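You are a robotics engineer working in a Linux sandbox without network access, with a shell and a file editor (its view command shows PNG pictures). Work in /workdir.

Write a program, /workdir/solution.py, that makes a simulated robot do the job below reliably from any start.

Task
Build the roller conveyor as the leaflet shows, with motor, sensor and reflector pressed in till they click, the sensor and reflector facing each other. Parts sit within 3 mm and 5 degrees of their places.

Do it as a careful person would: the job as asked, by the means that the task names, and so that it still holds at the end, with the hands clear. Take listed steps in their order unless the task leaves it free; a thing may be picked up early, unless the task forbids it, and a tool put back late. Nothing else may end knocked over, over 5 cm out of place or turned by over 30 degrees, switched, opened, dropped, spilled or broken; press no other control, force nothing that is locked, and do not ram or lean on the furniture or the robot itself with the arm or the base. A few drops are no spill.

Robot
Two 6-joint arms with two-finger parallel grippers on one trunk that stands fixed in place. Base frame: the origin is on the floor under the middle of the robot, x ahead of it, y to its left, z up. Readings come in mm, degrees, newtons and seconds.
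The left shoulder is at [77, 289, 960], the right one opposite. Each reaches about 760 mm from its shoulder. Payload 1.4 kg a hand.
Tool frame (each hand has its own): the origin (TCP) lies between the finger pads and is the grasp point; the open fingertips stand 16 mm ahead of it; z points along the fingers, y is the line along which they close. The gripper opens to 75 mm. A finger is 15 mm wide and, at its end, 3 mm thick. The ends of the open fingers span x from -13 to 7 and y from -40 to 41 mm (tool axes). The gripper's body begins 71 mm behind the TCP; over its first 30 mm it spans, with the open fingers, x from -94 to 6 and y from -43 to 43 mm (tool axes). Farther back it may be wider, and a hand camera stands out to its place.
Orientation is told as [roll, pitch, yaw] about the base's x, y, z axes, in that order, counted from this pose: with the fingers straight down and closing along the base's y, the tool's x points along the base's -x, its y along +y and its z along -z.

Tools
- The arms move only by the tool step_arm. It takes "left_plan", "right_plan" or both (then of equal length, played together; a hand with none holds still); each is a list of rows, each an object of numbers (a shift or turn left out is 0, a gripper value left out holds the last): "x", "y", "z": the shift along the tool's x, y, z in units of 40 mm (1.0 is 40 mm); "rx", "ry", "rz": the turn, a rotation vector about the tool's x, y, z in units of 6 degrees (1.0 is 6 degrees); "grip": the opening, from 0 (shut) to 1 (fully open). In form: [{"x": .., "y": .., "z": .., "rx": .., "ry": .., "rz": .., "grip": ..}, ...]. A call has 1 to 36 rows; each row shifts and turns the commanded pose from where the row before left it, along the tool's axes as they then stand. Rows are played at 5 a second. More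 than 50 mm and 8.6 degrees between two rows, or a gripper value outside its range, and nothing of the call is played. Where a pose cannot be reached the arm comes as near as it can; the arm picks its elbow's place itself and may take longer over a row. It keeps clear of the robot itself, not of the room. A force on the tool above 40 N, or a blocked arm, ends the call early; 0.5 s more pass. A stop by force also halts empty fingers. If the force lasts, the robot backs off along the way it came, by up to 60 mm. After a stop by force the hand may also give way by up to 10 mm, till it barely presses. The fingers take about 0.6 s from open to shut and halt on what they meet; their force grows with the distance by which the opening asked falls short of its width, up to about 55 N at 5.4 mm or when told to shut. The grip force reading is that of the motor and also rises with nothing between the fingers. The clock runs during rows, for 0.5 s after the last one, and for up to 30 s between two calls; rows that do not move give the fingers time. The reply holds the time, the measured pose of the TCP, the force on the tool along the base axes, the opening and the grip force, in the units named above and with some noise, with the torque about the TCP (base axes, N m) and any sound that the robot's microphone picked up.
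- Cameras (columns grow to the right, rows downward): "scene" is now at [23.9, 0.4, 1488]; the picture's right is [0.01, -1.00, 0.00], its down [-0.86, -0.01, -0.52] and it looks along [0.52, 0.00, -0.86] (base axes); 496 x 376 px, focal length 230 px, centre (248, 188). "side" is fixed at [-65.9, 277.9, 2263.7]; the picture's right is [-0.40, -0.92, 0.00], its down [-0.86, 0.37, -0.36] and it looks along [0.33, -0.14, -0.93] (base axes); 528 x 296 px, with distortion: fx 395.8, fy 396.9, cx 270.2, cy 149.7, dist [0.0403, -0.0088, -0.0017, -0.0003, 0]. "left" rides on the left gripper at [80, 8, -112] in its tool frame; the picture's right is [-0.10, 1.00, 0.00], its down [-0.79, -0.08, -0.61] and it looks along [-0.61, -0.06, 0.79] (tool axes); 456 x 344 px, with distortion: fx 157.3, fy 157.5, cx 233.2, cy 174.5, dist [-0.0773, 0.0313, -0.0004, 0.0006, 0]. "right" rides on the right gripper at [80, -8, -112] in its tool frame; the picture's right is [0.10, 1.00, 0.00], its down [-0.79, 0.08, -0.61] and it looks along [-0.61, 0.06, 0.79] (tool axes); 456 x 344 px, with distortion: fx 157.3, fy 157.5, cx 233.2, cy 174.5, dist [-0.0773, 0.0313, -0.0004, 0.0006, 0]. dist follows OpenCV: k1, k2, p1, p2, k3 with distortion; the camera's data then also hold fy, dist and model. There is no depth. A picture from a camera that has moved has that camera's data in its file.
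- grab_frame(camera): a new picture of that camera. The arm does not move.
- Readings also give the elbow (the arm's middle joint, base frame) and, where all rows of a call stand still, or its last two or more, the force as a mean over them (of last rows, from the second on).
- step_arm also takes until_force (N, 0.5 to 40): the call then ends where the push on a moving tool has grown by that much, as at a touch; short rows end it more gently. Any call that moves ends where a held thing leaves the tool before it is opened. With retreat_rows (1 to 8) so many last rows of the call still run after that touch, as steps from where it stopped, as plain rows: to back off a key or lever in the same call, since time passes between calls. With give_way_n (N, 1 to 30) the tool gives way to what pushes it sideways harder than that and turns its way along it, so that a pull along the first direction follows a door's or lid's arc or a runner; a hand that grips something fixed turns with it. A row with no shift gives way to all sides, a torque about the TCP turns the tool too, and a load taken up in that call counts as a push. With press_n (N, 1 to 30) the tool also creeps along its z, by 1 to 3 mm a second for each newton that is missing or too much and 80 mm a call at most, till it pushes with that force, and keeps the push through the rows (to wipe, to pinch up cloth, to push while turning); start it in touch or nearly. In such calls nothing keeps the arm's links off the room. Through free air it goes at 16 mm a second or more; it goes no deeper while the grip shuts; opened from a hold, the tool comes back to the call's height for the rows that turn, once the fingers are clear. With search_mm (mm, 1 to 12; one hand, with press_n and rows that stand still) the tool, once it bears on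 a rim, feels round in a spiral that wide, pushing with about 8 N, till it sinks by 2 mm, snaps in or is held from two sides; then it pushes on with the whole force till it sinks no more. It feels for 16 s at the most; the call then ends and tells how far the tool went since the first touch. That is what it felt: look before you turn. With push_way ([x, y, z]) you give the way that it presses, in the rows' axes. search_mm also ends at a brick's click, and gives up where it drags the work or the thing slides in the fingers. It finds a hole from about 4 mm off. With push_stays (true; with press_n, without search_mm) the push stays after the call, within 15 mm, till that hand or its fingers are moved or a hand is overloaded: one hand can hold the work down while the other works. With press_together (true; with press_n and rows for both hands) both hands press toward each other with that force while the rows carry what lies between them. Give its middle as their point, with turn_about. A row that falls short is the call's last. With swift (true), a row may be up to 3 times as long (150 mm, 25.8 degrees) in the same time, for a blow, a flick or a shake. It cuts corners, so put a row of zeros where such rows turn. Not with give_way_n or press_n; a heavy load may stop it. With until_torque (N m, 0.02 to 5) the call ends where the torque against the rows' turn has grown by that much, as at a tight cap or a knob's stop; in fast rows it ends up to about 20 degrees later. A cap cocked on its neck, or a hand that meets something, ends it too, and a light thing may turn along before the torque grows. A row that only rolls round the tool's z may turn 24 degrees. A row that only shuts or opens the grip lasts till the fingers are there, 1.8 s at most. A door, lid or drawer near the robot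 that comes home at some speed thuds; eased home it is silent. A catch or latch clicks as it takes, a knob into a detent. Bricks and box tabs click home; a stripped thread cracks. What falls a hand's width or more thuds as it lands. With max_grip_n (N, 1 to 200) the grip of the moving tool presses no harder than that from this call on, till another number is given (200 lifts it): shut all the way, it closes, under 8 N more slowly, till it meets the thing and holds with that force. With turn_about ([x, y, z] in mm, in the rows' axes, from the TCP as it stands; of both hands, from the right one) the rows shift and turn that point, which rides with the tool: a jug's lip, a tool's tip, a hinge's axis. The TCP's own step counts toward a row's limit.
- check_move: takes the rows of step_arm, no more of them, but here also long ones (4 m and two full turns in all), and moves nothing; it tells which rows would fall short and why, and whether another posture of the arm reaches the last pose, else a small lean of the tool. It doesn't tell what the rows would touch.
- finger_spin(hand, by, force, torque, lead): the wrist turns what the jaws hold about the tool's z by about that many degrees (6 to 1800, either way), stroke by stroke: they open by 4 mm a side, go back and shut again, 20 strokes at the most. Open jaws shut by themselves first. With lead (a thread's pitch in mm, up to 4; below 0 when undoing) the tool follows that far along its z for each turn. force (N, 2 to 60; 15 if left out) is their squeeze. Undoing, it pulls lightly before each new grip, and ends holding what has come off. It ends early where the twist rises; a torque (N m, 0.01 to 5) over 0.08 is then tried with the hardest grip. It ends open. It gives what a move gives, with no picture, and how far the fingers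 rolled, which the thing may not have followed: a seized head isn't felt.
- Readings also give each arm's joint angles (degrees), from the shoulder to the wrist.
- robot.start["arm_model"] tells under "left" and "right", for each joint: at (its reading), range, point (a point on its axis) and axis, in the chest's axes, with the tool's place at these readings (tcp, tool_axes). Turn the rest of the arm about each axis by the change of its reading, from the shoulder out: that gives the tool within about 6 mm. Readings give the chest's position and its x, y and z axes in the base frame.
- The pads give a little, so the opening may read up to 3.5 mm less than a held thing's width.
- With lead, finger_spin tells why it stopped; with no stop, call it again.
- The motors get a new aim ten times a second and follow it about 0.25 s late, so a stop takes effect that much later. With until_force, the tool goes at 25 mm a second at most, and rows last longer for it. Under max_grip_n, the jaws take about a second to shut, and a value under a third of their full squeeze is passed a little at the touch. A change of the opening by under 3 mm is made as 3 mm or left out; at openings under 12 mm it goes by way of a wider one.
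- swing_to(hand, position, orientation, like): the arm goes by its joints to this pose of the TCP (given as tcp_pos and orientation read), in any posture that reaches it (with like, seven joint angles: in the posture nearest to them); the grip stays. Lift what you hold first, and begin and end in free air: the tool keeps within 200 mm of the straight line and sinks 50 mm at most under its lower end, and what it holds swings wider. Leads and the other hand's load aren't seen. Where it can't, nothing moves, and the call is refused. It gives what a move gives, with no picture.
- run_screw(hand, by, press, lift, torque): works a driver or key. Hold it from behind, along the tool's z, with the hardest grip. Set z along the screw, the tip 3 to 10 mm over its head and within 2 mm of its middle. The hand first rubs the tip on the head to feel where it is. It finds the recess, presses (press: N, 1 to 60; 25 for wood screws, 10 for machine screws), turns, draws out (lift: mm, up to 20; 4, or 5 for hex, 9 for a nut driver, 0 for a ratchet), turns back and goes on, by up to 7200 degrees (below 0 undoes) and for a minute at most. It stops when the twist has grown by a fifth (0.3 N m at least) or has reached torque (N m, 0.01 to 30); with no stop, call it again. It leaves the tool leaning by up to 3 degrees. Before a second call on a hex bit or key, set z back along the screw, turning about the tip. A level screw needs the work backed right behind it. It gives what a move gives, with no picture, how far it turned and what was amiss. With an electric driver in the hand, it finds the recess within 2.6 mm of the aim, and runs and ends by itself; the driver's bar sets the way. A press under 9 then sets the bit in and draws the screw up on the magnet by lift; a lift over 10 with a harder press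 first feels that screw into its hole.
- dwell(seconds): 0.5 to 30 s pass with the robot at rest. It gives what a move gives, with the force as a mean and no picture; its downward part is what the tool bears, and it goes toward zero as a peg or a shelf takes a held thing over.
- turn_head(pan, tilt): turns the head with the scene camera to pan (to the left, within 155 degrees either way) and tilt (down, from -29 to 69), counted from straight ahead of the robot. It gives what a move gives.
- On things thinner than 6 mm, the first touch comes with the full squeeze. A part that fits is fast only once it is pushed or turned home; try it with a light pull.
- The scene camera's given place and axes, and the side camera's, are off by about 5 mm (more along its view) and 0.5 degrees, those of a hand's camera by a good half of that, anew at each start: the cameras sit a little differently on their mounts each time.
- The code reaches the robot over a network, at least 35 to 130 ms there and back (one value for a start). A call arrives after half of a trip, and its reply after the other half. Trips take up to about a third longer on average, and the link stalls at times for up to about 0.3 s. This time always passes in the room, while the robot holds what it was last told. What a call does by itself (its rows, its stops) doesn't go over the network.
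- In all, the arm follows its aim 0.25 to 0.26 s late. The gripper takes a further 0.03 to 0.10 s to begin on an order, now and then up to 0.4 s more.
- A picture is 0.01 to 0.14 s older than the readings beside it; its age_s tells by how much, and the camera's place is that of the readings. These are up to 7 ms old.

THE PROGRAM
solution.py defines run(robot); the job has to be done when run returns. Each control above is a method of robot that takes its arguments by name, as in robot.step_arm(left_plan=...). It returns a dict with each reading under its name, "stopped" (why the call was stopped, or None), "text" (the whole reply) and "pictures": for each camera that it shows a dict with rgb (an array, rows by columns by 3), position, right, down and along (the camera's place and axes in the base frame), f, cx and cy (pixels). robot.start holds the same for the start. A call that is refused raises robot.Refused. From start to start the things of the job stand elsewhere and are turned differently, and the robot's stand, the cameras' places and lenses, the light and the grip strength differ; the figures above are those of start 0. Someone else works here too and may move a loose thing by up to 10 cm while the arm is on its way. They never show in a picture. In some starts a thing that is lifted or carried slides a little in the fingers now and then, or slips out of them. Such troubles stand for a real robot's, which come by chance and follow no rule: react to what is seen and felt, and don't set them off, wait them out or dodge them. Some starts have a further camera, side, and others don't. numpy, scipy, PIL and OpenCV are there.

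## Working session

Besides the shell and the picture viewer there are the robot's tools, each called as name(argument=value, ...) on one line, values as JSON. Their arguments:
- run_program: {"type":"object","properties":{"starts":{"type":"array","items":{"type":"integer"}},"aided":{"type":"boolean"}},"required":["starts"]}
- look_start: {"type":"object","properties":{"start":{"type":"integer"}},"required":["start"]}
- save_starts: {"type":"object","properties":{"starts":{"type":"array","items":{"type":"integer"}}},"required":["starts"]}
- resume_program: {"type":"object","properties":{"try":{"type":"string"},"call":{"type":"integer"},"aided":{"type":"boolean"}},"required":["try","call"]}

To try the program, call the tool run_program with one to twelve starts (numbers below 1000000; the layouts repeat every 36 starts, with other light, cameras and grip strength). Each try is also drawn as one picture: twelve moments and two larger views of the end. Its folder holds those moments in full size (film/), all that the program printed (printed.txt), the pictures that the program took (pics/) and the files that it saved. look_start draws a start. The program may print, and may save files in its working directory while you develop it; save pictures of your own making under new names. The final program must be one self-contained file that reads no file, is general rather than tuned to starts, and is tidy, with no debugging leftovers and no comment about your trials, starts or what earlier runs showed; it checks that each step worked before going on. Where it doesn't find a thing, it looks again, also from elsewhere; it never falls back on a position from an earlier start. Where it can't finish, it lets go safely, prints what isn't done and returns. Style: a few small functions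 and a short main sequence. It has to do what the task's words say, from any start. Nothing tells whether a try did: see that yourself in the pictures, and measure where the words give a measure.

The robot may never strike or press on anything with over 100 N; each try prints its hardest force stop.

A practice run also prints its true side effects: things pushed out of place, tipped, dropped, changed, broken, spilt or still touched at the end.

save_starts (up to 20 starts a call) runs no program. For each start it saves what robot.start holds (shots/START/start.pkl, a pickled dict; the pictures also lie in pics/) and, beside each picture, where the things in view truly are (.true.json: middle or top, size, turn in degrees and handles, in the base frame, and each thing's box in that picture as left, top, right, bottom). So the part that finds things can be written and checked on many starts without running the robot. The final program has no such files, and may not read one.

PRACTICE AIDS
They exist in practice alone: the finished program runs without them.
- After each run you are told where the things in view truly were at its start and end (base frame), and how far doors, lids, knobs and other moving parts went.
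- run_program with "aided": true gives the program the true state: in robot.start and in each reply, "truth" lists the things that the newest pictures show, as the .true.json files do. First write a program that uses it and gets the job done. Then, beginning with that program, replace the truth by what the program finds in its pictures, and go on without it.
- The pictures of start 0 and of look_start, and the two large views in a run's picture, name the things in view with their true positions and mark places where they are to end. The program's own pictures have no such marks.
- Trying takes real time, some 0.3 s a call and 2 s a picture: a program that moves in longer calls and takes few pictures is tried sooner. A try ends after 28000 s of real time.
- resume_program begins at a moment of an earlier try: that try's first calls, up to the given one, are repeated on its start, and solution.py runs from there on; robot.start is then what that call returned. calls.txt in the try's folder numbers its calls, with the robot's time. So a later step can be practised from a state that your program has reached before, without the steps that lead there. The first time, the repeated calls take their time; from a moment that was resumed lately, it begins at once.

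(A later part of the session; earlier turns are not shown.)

run_program(starts=[178,179,180,181,182,183,184,185,186,187,188,189], aided=true)

```text
start 178: the program ran to its end; ended at 2052 s after 955 calls; force stops 0; side effects: none; picture: runs/043_start178/film.png
truly, at the start (base frame, mm): conveyor bed middle [389.0, -1.0, 752.0], turned 159.0 degrees; side frame middle [422.0, 292.0, 775.0], turned -92.0 degrees; guide rail middle [281.0, 438.0, 748.0], turned 123.0 degrees; side frame middle [557.0, 336.0, 775.0], turned 137.0 degrees; guide rail middle [375.0, 301.0, 748.0], turned -91.0 degrees; drive roller middle [347.0, -331.0, 759.0], turned -89.0 degrees; steel roller middle [496.0, -499.0, 751.0], turned -61.0 degrees; steel roller middle [247.0, -286.0, 751.0], turned -20.0 degrees; steel roller middle [345.0, -243.0, 759.0], turned -89.0 degrees; steel roller middle [373.0, -484.0, 751.0], turned 79.0 degrees; end stop middle [565.0, -421.0, 770.0], turned -88.0 degrees; gear motor middle [552.0, -180.0, 757.0], turned -89.0 degrees; light sensor middle [578.0, -278.0, 800.0], turned -66.0 degrees; reflector middle [604.0, -338.0, 800.0], turned -66.0 degrees; roller cradle middle [346.0, -286.0, 746.0], turned -89.0 degrees; post stand middle [591.0, -308.0, 749.0], turned -66.0 degrees
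truly, at the end (base frame, mm): conveyor bed middle [389.0, -1.0, 752.0], turned 159.0 degrees; side frame middle [368.0, -55.0, 786.0], turned -21.0 degrees; guide rail middle [406.0, 43.0, 817.0], turned 159.0 degrees; side frame middle [410.0, 53.0, 786.0], turned 159.0 degrees; guide rail middle [373.0, -44.0, 817.0], turned 159.0 degrees; drive roller middle [463.0, -31.0, 796.0], turned -22.0 degrees; steel roller middle [389.0, -2.0, 796.0], turned -22.0 degrees; steel roller middle [352.0, 13.0, 796.0], turned -22.0 degrees; steel roller middle [314.0, 27.0, 796.0], turned -21.0 degrees; steel roller middle [427.0, -15.0, 796.0], turned 158.0 degrees; end stop middle [290.0, 37.0, 807.0], turned -21.0 degrees; gear motor middle [461.0, -37.0, 768.0], turned 159.0 degrees; light sensor middle [384.0, 95.0, 803.0], turned 158.0 degrees; reflector middle [320.0, -68.0, 803.0], turned 158.0 degrees; roller cradle middle [346.0, -286.0, 746.0], turned -89.0 degrees
built 393

start 179: the program ran to its end; ended at 1670 s after 977 calls; force stops 0; side effects: none; picture: runs/043_start179/film.png
truly, at the start (base frame, mm): conveyor bed middle [485.0, -55.0, 752.0], turned -92.0 degrees; side frame middle [479.0, 239.0, 775.0], turned -90.0 degrees; guide rail middle [353.0, 294.0, 748.0], turned -67.0 degrees; side frame middle [629.0, 374.0, 775.0], turned -25.0 degrees; guide rail middle [305.0, 58.0, 748.0], turned 87.0 degrees; drive roller middle [292.0, -419.0, 751.0], turned 168.0 degrees; steel roller middle [668.0, -355.0, 751.0], turned 3.0 degrees; steel roller middle [387.0, -293.0, 759.0], turned -84.0 degrees; steel roller middle [691.0, -463.0, 751.0], turned -127.0 degrees; steel roller middle [279.0, -151.0, 751.0],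 turned -4.0 degrees; end stop middle [552.0, -475.0, 770.0], turned -76.0 degrees; gear motor middle [563.0, -230.0, 757.0], turned -90.0 degrees; light sensor middle [550.0, -292.0, 800.0], turned -86.0 degrees; reflector middle [554.0, -357.0, 800.0], turned -86.0 degrees; roller cradle middle [396.0, -379.0, 746.0], turned -84.0 degrees; post stand middle [551.0, -325.0, 749.0], turned -86.0 degrees
truly, at the end (base frame, mm): conveyor bed middle [485.0, -55.0, 752.0], turned -92.0 degrees; side frame middle [543.0, -56.0, 786.0], turned 88.0 degrees; guide rail middle [439.0, -53.0, 817.0], turned -92.0 degrees; side frame middle [427.0, -52.0, 786.0], turned -92.0 degrees; guide rail middle [531.0, -56.0, 817.0], turned 88.0 degrees; drive roller middle [489.0, 25.0, 796.0], turned -92.0 degrees; steel roller middle [481.0, -134.0, 796.0], turned -91.0 degrees; steel roller middle [483.0, -54.0, 796.0], turned -92.0 degrees; steel roller middle [484.0, -94.0, 796.0], turned -92.0 degrees; steel roller middle [487.0, -15.0, 796.0], turned -92.0 degrees; end stop middle [481.0, -160.0, 807.0], turned -92.0 degrees; gear motor middle [495.0, 25.0, 768.0], turned -92.0 degrees; light sensor middle [397.0, -92.0, 803.0], turned -91.0 degrees; reflector middle [572.0, -97.0, 803.0], turned -91.0 degrees; roller cradle middle [396.0, -381.0, 746.0], turned -84.0 degrees
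built 157

start 180: the program ran to its end; ended at 1612 s after 841 calls; force stops 0; side effects: none; picture: runs/043_start180/film.png
truly, at the start (base frame, mm): conveyor bed middle [445.0, -1.0, 752.0], turned -85.0 degrees; side frame middle [452.0, 310.0, 775.0], turned -82.0 degrees; guide rail middle [287.0, 340.0, 748.0], turned 55.0 degrees; side frame middle [644.0, 374.0, 775.0], turned 116.0 degrees; guide rail middle [385.0, 346.0, 748.0], turned -90.0 degrees; drive roller middle [475.0, -486.0, 751.0], turned 98.0 degrees; steel roller middle [258.0, -290.0, 751.0], turned -180.0 degrees; steel roller middle [286.0, -128.0, 751.0], turned 167.0 degrees; steel roller middle [373.0, -249.0, 759.0], turned -90.0 degrees; steel roller middle [571.0, -265.0, 751.0], turned 166.0 degrees; end stop middle [385.0, -441.0, 770.0], turned -96.0 degrees; gear motor middle [641.0, -377.0, 754.0], turned -37.0 degrees; light sensor middle [493.0, -261.0, 800.0], turned -83.0 degrees; reflector middle [500.0, -325.0, 800.0], turned -83.0 degrees; roller cradle middle [373.0, -292.0, 746.0], turned -90.0 degrees; post stand middle [496.0, -293.0, 749.0], turned -83.0 degrees
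truly, at the end (base frame, mm): conveyor bed middle [445.0, -1.0, 752.0], turned -85.0 degrees; side frame middle [502.0, 3.0, 786.0], turned 95.0 degrees; guide rail middle [399.0, -6.0, 817.0], turned -85.0 degrees; side frame middle [387.0, -7.0, 786.0], turned -85.0 degrees; guide rail middle [491.0, 2.0, 817.0], turned 95.0 degrees; drive roller middle [437.0, 78.0, 796.0], turned 95.0 degrees; steel roller middle [444.0, -2.0, 796.0], turned 95.0 degrees; steel roller middle [441.0, 38.0, 796.0], turned 95.0 degrees; steel roller middle [450.0, -41.0, 796.0], turned -85.0 degrees; steel roller middle [451.0, -82.0, 796.0], turned 95.0 degrees; end stop middle [453.0, -107.0, 807.0], turned -85.0 degrees; gear motor middle [446.0, 79.0, 768.0], turned -85.0 degrees; light sensor middle [362.0, -49.0, 803.0], turned -84.0 degrees; reflector middle [536.0, -34.0, 803.0], turned -85.0 degrees; roller cradle middle [373.0, -292.0, 746.0], turned -90.0 degrees
built 180

start 181: the program ran to its end; ended at 1709 s after 858 calls; force stops 0; side effects: none; picture: runs/043_start181/film.png
truly, at the start (base frame, mm): conveyor bed middle [348.0, 99.0, 752.0], turned 172.0 degrees; side frame middle [405.0, 369.0, 775.0], turned -85.0 degrees; guide rail middle [231.0, 402.0, 748.0], turned -79.0 degrees; side frame middle [592.0, 405.0, 775.0], turned 31.0 degrees; guide rail middle [284.0, 374.0, 748.0], turned -93.0 degrees; drive roller middle [296.0, -331.0, 759.0], turned -95.0 degrees; steel roller middle [478.0, -445.0, 751.0], turned -160.0 degrees; steel roller middle [352.0, -71.0, 751.0], turned -100.0 degrees; steel roller middle [191.0, -189.0, 751.0], turned 16.0 degrees; steel roller middle [420.0, -451.0, 751.0], turned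 -179.0 degrees; end stop middle [597.0, -336.0, 770.0], turned -125.0 degrees; gear motor middle [545.0, -232.0, 754.0], turned 54.0 degrees; light sensor middle [449.0, -193.0, 800.0], turned -104.0 degrees; reflector middle [433.0, -256.0, 800.0], turned -104.0 degrees; roller cradle middle [300.0, -286.0, 746.0], turned -95.0 degrees; post stand middle [440.0, -225.0, 749.0], turned -104.0 degrees
truly, at the end (base frame, mm): conveyor bed middle [348.0, 99.0, 752.0], turned 172.0 degrees; side frame middle [340.0, 41.0, 786.0], turned -8.0 degrees; guide rail middle [355.0, 145.0, 817.0], turned 173.0 degrees; side frame middle [356.0, 156.0, 786.0], turned 172.0 degrees; guide rail middle [342.0, 53.0, 817.0], turned 173.0 degrees; drive roller middle [428.0, 88.0, 796.0], turned -8.0 degrees; steel roller middle [348.0, 97.0, 796.0], turned -8.0 degrees; steel roller middle [388.0, 94.0, 796.0], turned -7.0 degrees; steel roller middle [268.0, 108.0, 796.0], turned 172.0 degrees; steel roller middle [308.0, 103.0, 796.0], turned -8.0 degrees; end stop middle [243.0, 112.0, 807.0], turned -8.0 degrees; gear motor middle [427.0, 80.0, 768.0], turned 172.0 degrees; light sensor middle [320.0, 191.0, 803.0], turned 172.0 degrees; reflector middle [297.0, 17.0, 803.0], turned 172.0 degrees; roller cradle middle [300.0, -286.0, 746.0], turned -95.0 degrees
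built 227

start 182: the program ran to its end; ended at 1666 s after 904 calls; force stops 0; side effects: none; picture: runs/043_start182/film.png
truly, at the start (base frame, mm): conveyor bed middle [425.0, 52.0, 752.0], turned -99.0 degrees; side frame middle [446.0, 394.0, 775.0], turned -93.0 degrees; guide rail middle [257.0, 179.0, 748.0], turned 81.0 degrees; side frame middle [603.0, 424.0, 775.0], turned -131.0 degrees; guide rail middle [366.0, 363.0, 748.0], turned -74.0 degrees; drive roller middle [356.0, -333.0, 759.0], turned -100.0 degrees; steel roller middle [349.0, -377.0, 759.0], turned -100.0 degrees; steel roller middle [464.0, -518.0, 751.0], turned 53.0 degrees; steel roller middle [696.0, -230.0, 751.0], turned 82.0 degrees; steel roller middle [248.0, -112.0, 751.0], turned 176.0 degrees; end stop middle [527.0, -410.0, 770.0], turned -93.0 degrees; gear motor middle [517.0, -178.0, 754.0], turned 115.0 degrees; light sensor middle [507.0, -267.0, 800.0], turned -92.0 degrees; reflector middle [504.0, -332.0, 800.0], turned -92.0 degrees; roller cradle middle [364.0, -289.0, 746.0], turned -100.0 degrees; post stand middle [505.0, -299.0, 749.0], turned -92.0 degrees
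truly, at the end (base frame, mm): conveyor bed middle [425.0, 52.0, 752.0], turned -99.0 degrees; side frame middle [482.0, 43.0, 786.0], turned 81.0 degrees; guide rail middle [470.0, 45.0, 817.0], turned 81.0 degrees; side frame middle [368.0, 60.0, 786.0], turned -99.0 degrees; guide rail middle [379.0, 58.0, 817.0], turned -99.0 degrees; drive roller middle [436.0, 131.0, 796.0], turned -99.0 degrees; steel roller middle [417.0, 12.0, 796.0], turned -99.0 degrees; steel roller middle [426.0, 51.0, 796.0], turned 81.0 degrees; steel roller middle [411.0, -28.0, 796.0], turned 81.0 degrees; steel roller middle [430.0, 91.0, 796.0], turned -99.0 degrees; end stop middle [410.0, -53.0, 807.0], turned -99.0 degrees; gear motor middle [445.0, 130.0, 768.0], turned -99.0 degrees; light sensor middle [333.0, 26.0, 803.0], turned -99.0 degrees; reflector middle [506.0, -1.0, 803.0], turned -99.0 degrees; roller cradle middle [364.0, -289.0, 746.0], turned -100.0 degrees
built 199

start 183: the program ran to its end; ended at 1524 s after 832 calls; force stops 0; side effects: none; picture: runs/043_start183/film.png
truly, at the start (base frame, mm): conveyor bed middle [438.0, 58.0, 752.0], turned -89.0 degrees; side frame middle [426.0, 386.0, 775.0], turned -93.0 degrees; guide rail middle [464.0, 234.0, 748.0], turned 3.0 degrees; side frame middle [695.0, 440.0, 775.0], turned 142.0 degrees; guide rail middle [294.0, 328.0, 748.0], turned -66.0 degrees; drive roller middle [378.0, -270.0, 759.0], turned -88.0 degrees; steel roller middle [335.0, -402.0, 751.0], turned -70.0 degrees; steel roller middle [266.0, 169.0, 751.0], turned -140.0 degrees; steel roller middle [276.0, -167.0, 751.0], turned 162.0 degrees; steel roller middle [530.0, -447.0, 751.0], turned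 -131.0 degrees; end stop middle [623.0, -333.0, 770.0], turned -68.0 degrees; gear motor middle [282.0, -24.0, 754.0], turned -11.0 degrees; light sensor middle [526.0, -222.0, 800.0], turned -95.0 degrees; reflector middle [519.0, -287.0, 800.0], turned -95.0 degrees; roller cradle middle [377.0, -224.0, 746.0], turned -88.0 degrees; post stand middle [522.0, -255.0, 749.0], turned -95.0 degrees
truly, at the end (base frame, mm): conveyor bed middle [438.0, 58.0, 752.0], turned -89.0 degrees; side frame middle [496.0, 59.0, 786.0], turned 91.0 degrees; guide rail middle [484.0, 59.0, 817.0], turned -89.0 degrees; side frame middle [381.0, 57.0, 786.0], turned -89.0 degrees; guide rail middle [392.0, 57.0, 817.0], turned -89.0 degrees; drive roller middle [435.0, 138.0, 796.0], turned -89.0 degrees; steel roller middle [438.0, 18.0, 796.0], turned -89.0 degrees; steel roller middle [436.0, 98.0, 796.0], turned -89.0 degrees; steel roller middle [439.0, -22.0, 796.0], turned 91.0 degrees; steel roller middle [438.0, 58.0, 796.0], turned -89.0 degrees; end stop middle [439.0, -49.0, 807.0], turned -89.0 degrees; gear motor middle [444.0, 138.0, 768.0], turned -88.0 degrees; light sensor middle [352.0, 16.0, 803.0], turned -89.0 degrees; reflector middle [527.0, 20.0, 803.0], turned -89.0 degrees; roller cradle middle [377.0, -224.0, 746.0], turned -88.0 degrees
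built 158

start 184: the program ran to its end; ended at 1671 s after 959 calls; force stops 0; side effects: none; picture: runs/043_start184/film.png
truly, at the start (base frame, mm): conveyor bed middle [512.0, 184.0, 752.0], turned -95.0 degrees; side frame middle [479.0, 522.0, 775.0], turned -91.0 degrees; guide rail middle [334.0, 362.0, 748.0], turned -79.0 degrees; side frame middle [609.0, 537.0, 775.0], turned -93.0 degrees; guide rail middle [533.0, 515.0, 748.0], turned -96.0 degrees; drive roller middle [514.0, -340.0, 751.0], turned 40.0 degrees; steel roller middle [415.0, -234.0, 759.0], turned -90.0 degrees; steel roller middle [415.0, -58.0, 759.0], turned -90.0 degrees; steel roller middle [306.0, -76.0, 751.0], turned -135.0 degrees; steel roller middle [415.0, -146.0, 759.0], turned -90.0 degrees; end stop middle [562.0, -250.0, 770.0], turned -104.0 degrees; gear motor middle [573.0, -26.0, 754.0], turned 61.0 degrees; light sensor middle [560.0, -109.0, 800.0], turned -83.0 degrees; reflector middle [567.0, -174.0, 800.0], turned -83.0 degrees; roller cradle middle [415.0, -145.0, 746.0], turned -90.0 degrees; post stand middle [563.0, -142.0, 749.0], turned -83.0 degrees
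truly, at the end (base frame, mm): conveyor bed middle [512.0, 184.0, 752.0], turned -95.0 degrees; side frame middle [569.0, 178.0, 786.0], turned 85.0 degrees; guide rail middle [558.0, 179.0, 817.0], turned -95.0 degrees; side frame middle [454.0, 189.0, 786.0], turned -95.0 degrees; guide rail middle [466.0, 188.0, 817.0], turned 85.0 degrees; drive roller middle [518.0, 264.0, 796.0], turned -95.0 degrees; steel roller middle [503.0, 104.0, 796.0], turned -95.0 degrees; steel roller middle [510.0, 184.0, 796.0], turned -96.0 degrees; steel roller middle [514.0, 223.0, 796.0], turned -95.0 degrees; steel roller middle [507.0, 143.0, 796.0], turned -95.0 degrees; end stop middle [503.0, 78.0, 807.0], turned -95.0 degrees; gear motor middle [527.0, 263.0, 768.0], turned -95.0 degrees; light sensor middle [421.0, 152.0, 803.0], turned -95.0 degrees; reflector middle [596.0, 136.0, 803.0], turned -95.0 degrees
built 154

start 185: the program ran to its end; ended at 1684 s after 880 calls; force stops 0; side effects: none; picture: runs/043_start185/film.png
truly, at the start (base frame, mm): conveyor bed middle [372.0, 32.0, 752.0], turned 168.0 degrees; side frame middle [441.0, 319.0, 775.0], turned -88.0 degrees; guide rail middle [355.0, 397.0, 748.0], turned 78.0 degrees; side frame middle [590.0, 417.0, 775.0], turned 67.0 degrees; guide rail middle [275.0, 311.0, 748.0], turned 76.0 degrees; drive roller middle [527.0, -507.0, 751.0], turned -10.0 degrees; steel roller middle [316.0, -452.0, 751.0], turned 119.0 degrees; steel roller middle [497.0, -176.0, 751.0], turned -54.0 degrees; steel roller middle [355.0, -237.0, 759.0], turned -89.0 degrees; steel roller middle [250.0, -277.0, 751.0], turned 168.0 degrees; end stop middle [571.0, -407.0, 770.0], turned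 -81.0 degrees; gear motor middle [648.0, -335.0, 754.0], turned -173.0 degrees; light sensor middle [510.0, -271.0, 800.0], turned -101.0 degrees; reflector middle [496.0, -335.0, 800.0], turned -101.0 degrees; roller cradle middle [355.0, -280.0, 746.0], turned -89.0 degrees; post stand middle [503.0, -303.0, 749.0], turned -101.0 degrees
truly, at the end (base frame, mm): conveyor bed middle [372.0, 32.0, 752.0], turned 168.0 degrees; side frame middle [360.0, -25.0, 786.0], turned -12.0 degrees; guide rail middle [381.0, 78.0, 817.0], turned -12.0 degrees; side frame middle [384.0, 89.0, 786.0], turned 168.0 degrees; guide rail middle [362.0, -13.0, 817.0], turned -12.0 degrees; drive roller middle [450.0, 16.0, 796.0], turned 168.0 degrees; steel roller middle [372.0, 31.0, 796.0], turned 168.0 degrees; steel roller middle [411.0, 22.0, 796.0], turned -12.0 degrees; steel roller middle [293.0, 47.0, 796.0], turned -12.0 degrees; steel roller middle [332.0, 39.0, 796.0], turned 168.0 degrees; end stop middle [268.0, 54.0, 807.0], turned -12.0 degrees; gear motor middle [449.0, 8.0, 768.0], turned 168.0 degrees; light sensor middle [351.0, 125.0, 803.0], turned 168.0 degrees; reflector middle [315.0, -46.0, 803.0], turned 168.0 degrees; roller cradle middle [355.0, -281.0, 746.0], turned -89.0 degrees
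built 191

start 186: the program ran to its end; ended at 1751 s after 876 calls; force stops 0; side effects: none; picture: runs/043_start186/film.png
truly, at the start (base frame, mm): conveyor bed middle [377.0, 101.0, 752.0], turned -92.0 degrees; side frame middle [393.0, 442.0, 775.0], turned -96.0 degrees; guide rail middle [259.0, 358.0, 748.0], turned 78.0 degrees; side frame middle [569.0, 455.0, 775.0], turned 27.0 degrees; guide rail middle [192.0, 504.0, 748.0], turned 82.0 degrees; drive roller middle [242.0, -130.0, 751.0], turned -173.0 degrees; steel roller middle [315.0, -284.0, 759.0], turned -90.0 degrees; steel roller middle [202.0, 10.0, 751.0], turned 28.0 degrees; steel roller middle [608.0, -168.0, 751.0], turned -8.0 degrees; steel roller middle [430.0, -406.0, 751.0], turned -93.0 degrees; end stop middle [409.0, -342.0, 770.0], turned -87.0 degrees; gear motor middle [389.0, -116.0, 754.0], turned -56.0 degrees; light sensor middle [465.0, -161.0, 800.0], turned -83.0 degrees; reflector middle [471.0, -225.0, 800.0], turned -83.0 degrees; roller cradle middle [315.0, -195.0, 746.0], turned -90.0 degrees; post stand middle [468.0, -193.0, 749.0], turned -83.0 degrees
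truly, at the end (base frame, mm): conveyor bed middle [377.0, 101.0, 752.0], turned -92.0 degrees; side frame middle [435.0, 98.0, 786.0], turned 88.0 degrees; guide rail middle [423.0, 98.0, 817.0], turned -92.0 degrees; side frame middle [319.0, 102.0, 786.0], turned -92.0 degrees; guide rail middle [330.0, 101.0, 817.0], turned -92.0 degrees; drive roller middle [379.0, 180.0, 796.0], turned -92.0 degrees; steel roller middle [375.0, 100.0, 796.0], turned -92.0 degrees; steel roller middle [373.0, 20.0, 796.0], turned 88.0 degrees; steel roller middle [374.0, 60.0, 796.0], turned -92.0 degrees; steel roller middle [376.0, 140.0, 796.0], turned -92.0 degrees; end stop middle [372.0, -6.0, 807.0], turned -92.0 degrees; gear motor middle [388.0, 180.0, 768.0], turned -92.0 degrees; light sensor middle [288.0, 63.0, 803.0], turned -92.0 degrees; reflector middle [464.0, 58.0, 803.0], turned -92.0 degrees; roller cradle middle [355.0, -201.0, 746.0], turned -112.0 degrees
built 207

start 187: the program ran to its end; ended at 1787 s after 913 calls; force stops 0; side effects: none; picture: runs/043_start187/film.png
truly, at the start (base frame, mm): conveyor bed middle [468.0, 194.0, 752.0], turned -2.0 degrees; side frame middle [499.0, 461.0, 775.0], turned -89.0 degrees; guide rail middle [412.0, 429.0, 748.0], turned 88.0 degrees; side frame middle [694.0, 501.0, 775.0], turned -176.0 degrees; guide rail middle [306.0, 535.0, 748.0], turned 100.0 degrees; drive roller middle [329.0, -168.0, 751.0], turned -4.0 degrees; steel roller middle [279.0, -96.0, 751.0], turned -7.0 degrees; steel roller middle [639.0, -360.0, 751.0], turned 25.0 degrees; steel roller middle [530.0, -338.0, 751.0], turned -139.0 degrees; steel roller middle [668.0, -237.0, 751.0], turned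 -161.0 degrees; end stop middle [544.0, -228.0, 770.0], turned -104.0 degrees; gear motor middle [351.0, 20.0, 754.0], turned 142.0 degrees; light sensor middle [575.0, -79.0, 800.0], turned -112.0 degrees; reflector middle [550.0, -139.0, 800.0], turned -112.0 degrees; roller cradle middle [415.0, -145.0, 746.0], turned -90.0 degrees; conveyor leaflet middle [753.0, 126.0, 873.0], turned -97.0 degrees
truly, at the end (base frame, mm): conveyor bed middle [454.0, 197.0, 752.0], turned 1.0 degrees; side frame middle [453.0, 255.0, 786.0], turned -178.0 degrees; guide rail middle [454.0, 244.0, 817.0], turned 2.0 degrees; side frame middle [456.0, 140.0, 786.0], turned 1.0 degrees; guide rail middle [455.0, 152.0, 817.0], turned 2.0 degrees; drive roller middle [375.0, 194.0, 796.0], turned 2.0 degrees; steel roller middle [415.0, 197.0, 796.0], turned 1.0 degrees; steel roller middle [494.0, 199.0, 796.0], turned 2.0 degrees; steel roller middle [455.0, 196.0, 796.0], turned 2.0 degrees; steel roller middle [534.0, 200.0, 796.0], turned -178.0 degrees; end stop middle [561.0, 200.0, 807.0], turned 1.0 degrees; gear motor middle [374.0, 203.0, 768.0], turned 1.0 degrees; light sensor middle [497.0, 111.0, 803.0], turned 2.0 degrees; reflector middle [492.0, 286.0, 803.0], turned 1.0 degrees
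built 210

start 188: the program ran to its end; ended at 1772 s after 964 calls; force stops 0; side effects: none; picture: runs/043_start188/film.png
truly, at the start (base frame, mm): conveyor bed middle [431.0, 117.0, 752.0], turned 92.0 degrees; side frame middle [452.0, 419.0, 775.0], turned -87.0 degrees; guide rail middle [356.0, 455.0, 748.0], turned -78.0 degrees; side frame middle [529.0, 452.0, 775.0], turned -85.0 degrees; guide rail middle [257.0, 407.0, 748.0], turned 95.0 degrees; drive roller middle [377.0, -215.0, 759.0], turned -79.0 degrees; steel roller middle [373.0, -411.0, 751.0], turned -110.0 degrees; steel roller middle [252.0, -107.0, 751.0], turned 157.0 degrees; steel roller middle [360.0, -128.0, 759.0], turned -79.0 degrees; steel roller middle [588.0, -406.0, 751.0], turned 111.0 degrees; end stop middle [635.0, -282.0, 770.0], turned -80.0 degrees; gear motor middle [270.0, -223.0, 754.0], turned 127.0 degrees; light sensor middle [520.0, -82.0, 800.0], turned -113.0 degrees; reflector middle [494.0, -141.0, 800.0], turned -113.0 degrees; roller cradle middle [368.0, -170.0, 746.0], turned -79.0 degrees; post stand middle [507.0, -111.0, 749.0], turned -113.0 degrees
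truly, at the end (base frame, mm): conveyor bed middle [431.0, 117.0, 752.0], turned 92.0 degrees; side frame middle [489.0, 119.0, 786.0], turned 91.0 degrees; guide rail middle [477.0, 118.0, 817.0], turned 91.0 degrees; side frame middle [373.0, 116.0, 786.0], turned -88.0 degrees; guide rail middle [384.0, 116.0, 817.0], turned -89.0 degrees; drive roller middle [433.0, 38.0, 796.0], turned -88.0 degrees; steel roller middle [431.0, 78.0, 796.0], turned -89.0 degrees; steel roller middle [431.0, 118.0, 796.0], turned 91.0 degrees; steel roller middle [428.0, 197.0, 796.0], turned 91.0 degrees; steel roller middle [430.0, 158.0, 796.0], turned 91.0 degrees; end stop middle [427.0, 223.0, 807.0], turned 91.0 degrees; gear motor middle [425.0, 37.0, 768.0], turned 92.0 degrees; light sensor middle [517.0, 160.0, 803.0], turned 91.0 degrees; reflector middle [342.0, 155.0, 803.0], turned 91.0 degrees
built 187

start 189: the program ran to its end; ended at 1571 s after 819 calls; force stops 0; side effects: none; picture: runs/043_start189/film.png
truly, at the start (base frame, mm): conveyor bed middle [405.0, 108.0, 752.0], turned -82.0 degrees; side frame middle [442.0, 400.0, 775.0], turned -73.0 degrees; guide rail middle [292.0, 435.0, 748.0], turned 112.0 degrees; side frame middle [559.0, 485.0, 775.0], turned -80.0 degrees; guide rail middle [197.0, 319.0, 748.0], turned 90.0 degrees; drive roller middle [215.0, -258.0, 751.0], turned 165.0 degrees; steel roller middle [239.0, 10.0, 751.0], turned 5.0 degrees; steel roller middle [345.0, -140.0, 759.0], turned -98.0 degrees; steel roller middle [555.0, -408.0, 751.0], turned 19.0 degrees; steel roller middle [333.0, -227.0, 759.0], turned -98.0 degrees; end stop middle [456.0, -301.0, 770.0], turned -76.0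 degrees; gear motor middle [629.0, -187.0, 754.0], turned -68.0 degrees; light sensor middle [489.0, -111.0, 800.0], turned -88.0 degrees; reflector middle [491.0, -176.0, 800.0], turned -88.0 degrees; roller cradle middle [333.0, -226.0, 746.0], turned -98.0 degrees; conveyor leaflet middle [683.0, 101.0, 873.0], turned -84.0 degrees
truly, at the end (base frame, mm): conveyor bed middle [405.0, 108.0, 752.0], turned -82.0 degrees; side frame middle [462.0, 115.0, 786.0], turned 98.0 degrees; guide rail middle [450.0, 113.0, 817.0], turned -82.0 degrees; side frame middle [348.0, 99.0, 786.0], turned -82.0 degrees; guide rail middle [359.0, 101.0, 817.0], turned 98.0 degrees; drive roller middle [392.0, 186.0, 796.0], turned 98.0 degrees; steel roller middle [398.0, 147.0, 796.0], turned 98.0 degrees; steel roller middle [409.0, 68.0, 796.0], turned -82.0 degrees; steel roller middle [404.0, 108.0, 796.0], turned 98.0 degrees; steel roller middle [414.0, 27.0, 796.0], turned -82.0 degrees; end stop middle [418.0, 2.0, 807.0], turned -82.0 degrees; gear motor middle [402.0, 188.0, 768.0], turned -82.0 degrees; light sensor middle [324.0, 56.0, 803.0], turned -82.0 degrees; reflector middle [498.0, 80.0, 803.0], turned -82.0 degrees; roller cradle middle [332.0, -228.0, 746.0], turned -98.0 degrees
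built 187
```

```bash
cd /workdir; ls runs | tail -15; for d in runs/043_start*; do echo "== $d"; grep -E "TROUBLE|END" $d/notes.txt | cut -c1-220; done
```

```text
042_start175
042_start176
042_start177
043_start178
043_start179
043_start180
043_start181
043_start182
043_start183
043_start184
043_start185
043_start186
043_start187
043_start188
043_start189
== runs/043_start178
508 939s TROUBLE no way to grasp the steel roller
526 1024s TROUBLE no way to grasp the steel roller
540 1097s TROUBLE no way to grasp the steel roller
556 1170s TROUBLE no way to grasp the steel roller
571 1245s TROUBLE no way to grasp the steel roller
594 1326s TROUBLE no way to grasp the steel roller
609 1390s TROUBLE no way to grasp the steel roller
627 1454s TROUBLE no way to grasp the steel roller
955 2052s END motor -0.1,-0.7,-0.3 y-180 t0 |  frame 0.3,0.4,-0.1 y0 t0 |  frame -0.3,-0.4,-0.1 y-0 t0 | roller 0.2,1.5,-0.3 y-1 t15 | roller -0.5,-0.5,-0.3 y-1 t15 | roller -0.4,0.9,-0.3 y-1 t15 | roller -0.4,0.2,-0.3 y
== runs/043_start179
141 284s TROUBLE the side frame is not where it was
423 761s TROUBLE the right arm was held up
977 1670s END motor -0.3,-1.3,-0.3 y-180 t0 |  frame -1.0,0.5,-0.1 y0 t0 |  frame -1.0,-0.6,-0.1 y0 t0 | roller -0.1,1.2,-0.3 y0 t15 | roller -0.0,0.6,-0.3 y0 t15 | roller -0.9,-2.0,-0.3 y0 t45 | roller -1.0,0.4,-0.3 y0 
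== runs/043_start180
841 1612s END motor 0.4,-0.5,-0.3 y-180 t0 |  frame 1.0,-0.4,-0.1 y0 t0 |  frame 0.9,-0.8,-0.1 y0 t0 | roller 0.6,-1.1,-0.3 y-0 t15 | roller 0.8,-0.6,-0.3 y-0 t15 | roller 0.9,-1.1,-0.3 y-0 t15 | roller 0.3,1.5,-0.3 y0 t
== runs/043_start181
858 1709s END motor -0.9,-0.7,-0.3 y-180 t0 |  frame -0.1,1.0,-0.1 y0 t0 |  frame 0.0,-0.1,-0.1 y-0 t0 | roller -0.8,-0.2,-0.3 y0 t15 | roller -0.3,-0.6,-0.3 y1 t15 | roller -0.3,2.0,-0.3 y0 t15 | roller 0.2,1.6,-0.3 y0 
== runs/043_start182
99 225s TROUBLE the motor is not where it was
121 281s TROUBLE the right arm was held up
487 942s TROUBLE the right arm was held up
904 1666s END motor -0.2,-0.9,-0.3 y-180 t0 |  frame -0.0,0.2,-0.1 y0 t0 |  frame 1.0,-0.0,-0.1 y0 t0 | roller 0.3,-1.5,-0.3 y0 t15 | roller 0.7,-1.2,-0.3 y0 t15 | roller 0.8,1.1,-0.3 y0 t75 | roller 0.8,-1.6,-0.3 y0 t45
== runs/043_start183
672 1234s TROUBLE the right arm was held up
832 1524s END motor 0.1,-1.1,-0.3 y-179 t0 |  frame 0.0,0.5,-0.1 y-0 t0 |  frame 0.0,0.5,-0.1 y0 t0 | roller -0.0,-1.6,-0.3 y0 t15 | roller -0.0,-1.3,-0.3 y0 t15 | roller 0.0,0.0,-0.3 y0 t15 | roller -0.0,-0.7,-0.3 y0 t1
== runs/043_start184
959 1671s END motor -0.0,-0.4,-0.3 y-180 t0 |  frame 1.0,-0.2,-0.1 y0 t0 |  frame 0.1,-0.7,-0.1 y0 t0 | roller -0.2,-1.0,-0.3 y0 t15 | roller 1.0,-1.4,-0.3 y0 t15 | roller 0.2,-2.0,-0.3 y-1 t15 | roller 1.3,-1.4,-0.3 y0 
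== runs/043_start185
182 444s TROUBLE the side frame is not where it was
880 1684s END motor -0.3,-1.0,-0.3 y-180 t0 |  frame -0.1,0.7,-0.1 y0 t0 |  frame 0.1,-0.7,-0.1 y-0 t0 | roller 0.4,-0.6,-0.3 y-0 t15 | roller -0.2,1.7,-0.3 y0 t15 | roller -0.2,1.0,-0.3 y-0 t15 | roller 0.6,1.5,-0.3 y-0
== runs/043_start186
268 588s TROUBLE the left arm was held up
876 1751s END motor 0.7,-0.3,-0.3 y-180 t0 |  frame 1.0,0.6,-0.1 y0 t0 |  frame 1.0,-0.5,-0.1 y0 t0 | roller 1.0,-0.8,-0.3 y0 t15 | roller 1.1,-2.4,-0.3 y0 t15 | roller 1.1,-2.0,-0.3 y0 t15 | roller 1.1,-1.6,-0.3 y0 t15 
== runs/043_start187
537 1056s TROUBLE the steel roller is not where it was
913 1787s END motor 0.1,-1.1,-0.3 y-180 t0 |  frame 0.0,0.5,-0.1 y1 t0 |  frame 1.0,0.5,-0.1 y0 t0 | roller 1.0,-1.6,-0.3 y1 t15 | roller 1.0,0.7,-0.3 y0 t15 | roller 1.0,-1.0,-0.3 y1 t15 | roller 0.0,1.3,-0.3 y1 t135 | 
== runs/043_start188
964 1772s END motor 0.3,0.3,-0.3 y-180 t0 |  frame 1.0,0.5,-0.1 y0 t0 |  frame -0.0,-0.5,-0.1 y-1 t0 | roller 1.0,0.8,-0.3 y0 t15 | roller 1.0,1.4,-0.3 y-1 t15 | roller 1.0,-0.0,-0.3 y-1 t45 | roller 1.0,-0.4,-0.3 y-1 t4
== runs/043_start189
819 1571s END motor 0.4,-0.3,-0.3 y-180 t0 |  frame 1.0,-0.1,-0.1 y0 t0 |  frame 1.0,-0.2,-0.1 y0 t0 | roller 0.9,-2.0,-0.3 y0 t15 | roller 0.4,-1.5,-0.3 y0 t15 | roller -0.1,-1.0,-0.3 y0 t15 | roller 0.2,-1.6,-0.3 y0 t1
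```

```bash
cd /workdir; wc -l src/*.py dev/final.py; cat dev/build.py
```

```text
    69 src/p1_base.py
   180 src/p2_arm.py
   286 src/p3_shapes.py
   228 src/p4_plan.py
   142 src/p5_vision.py
   300 src/p6_hand.py
   261 src/p7_find.py
   234 src/p8_cell.py
   656 src/p9_work.py
  2310 dev/final.py
  4666 total
import glob,sys
src=''.join(open(f).read() for f in sorted(glob.glob('/workdir/src/p*.py')))
open('/workdir/dev/core.py','w').write(src+'\n\ndef note(*a,**k): pass\ndef trace(*a,**k): pass\n')
open('/workdir/dev/final.py','w').write(''.join(l for l in src.splitlines(True) if not l.rstrip().endswith('#dbg')))
```

```bash
cd /workdir; grep -vE "^$" runs/043_start178/notes.txt | sed -n 1,400p | grep -nE "TROUBLE|EVENT|step|STEP" | cut -c1-200 | head -50; for d in runs/043_start*; do echo "== $d"; grep -E "EVENT" $d/notes.txt | cut -c1-200; done
```

```text
23:66 154s STEP 0 motor
114:132 301s EVENT step_arm [heard: snap]
118:136 306s STEP 1 side frame
184:183 386s STEP 2 side frame
281:259 487s STEP 3 drive roller
350:314 582s STEP 4 steel roller
== runs/043_start178
132 301s EVENT step_arm [heard: snap]
894 1928s EVENT step_arm [heard: snap]
947 2038s EVENT step_arm [heard: snap]
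== runs/043_start179
130 257s EVENT step_arm [heard: snap]
423 761s EVENT step_arm [stopped in row 7 (right hand): the held thing left the tool; the commanded pose is now the measured one]
934 1591s EVENT step_arm [heard: snap]
969 1656s EVENT step_arm [heard: snap]
== runs/043_start180
178 415s EVENT step_arm [heard: snap]
798 1520s EVENT step_arm [heard: snap]
833 1596s EVENT step_arm [heard: snap]
== runs/043_start181
166 420s EVENT step_arm [heard: snap]
729 1459s EVENT step_arm [left hand out of reach, approached as far as the arm can: row 4 (row 4: the arm would meet the robot's body; short by 9.0 mm and 1.0 degrees)]
809 1608s EVENT step_arm [heard: snap]
850 1694s EVENT step_arm [heard: snap]
== runs/043_start182
121 281s EVENT step_arm [stopped in row 7 (right hand): the held thing left the tool; the commanded pose is now the measured one]
203 461s EVENT step_arm [heard: snap]
487 942s EVENT step_arm [stopped in row 7 (right hand): the held thing left the tool; the commanded pose is now the measured one]
854 1582s EVENT step_arm [heard: snap]
895 1651s EVENT step_arm [heard: snap]
== runs/043_start183
158 347s EVENT step_arm [heard: snap]
672 1234s EVENT step_arm [stopped in row 7 (right hand): the held thing left the tool; the commanded pose is now the measured one]
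782 1434s EVENT step_arm [heard: snap]
823 1507s EVENT step_arm [heard: snap]
== runs/043_start184
178 358s EVENT step_arm [heard: snap]
881 1524s EVENT step_arm [heard: snap stopped in row 6 (right hand): the arm was blocked; the commanded pose is now the measured one]
951 1657s EVENT step_arm [heard: snap]
== runs/043_start185
172 425s EVENT step_arm [heard: snap]
828 1588s EVENT step_arm [heard: snap]
872 1670s EVENT step_arm [heard: snap]
== runs/043_start186
182 456s EVENT step_arm [heard: snap]
268 588s EVENT step_arm [stopped in row 8 (left hand): the held thing left the tool; the commanded pose is now the measured one]
828 1660s EVENT step_arm [heard: snap]
867 1734s EVENT step_arm [heard: snap]
== runs/043_start187
154 359s EVENT step_arm [heard: snap]
845 1646s EVENT step_arm [heard: snap stopped in row 6 (right hand): the arm was blocked; the commanded pose is now the measured one]
905 1774s EVENT step_arm [heard: snap]
== runs/043_start188
173 393s EVENT step_arm [heard: snap]
888 1619s EVENT step_arm [heard: snap]
955 1755s EVENT step_arm [heard: snap]
== runs/043_start189
157 391s EVENT step_arm [heard: snap]
777 1487s EVENT step_arm [heard: snap]
810 1554s EVENT step_arm [heard: snap]
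```

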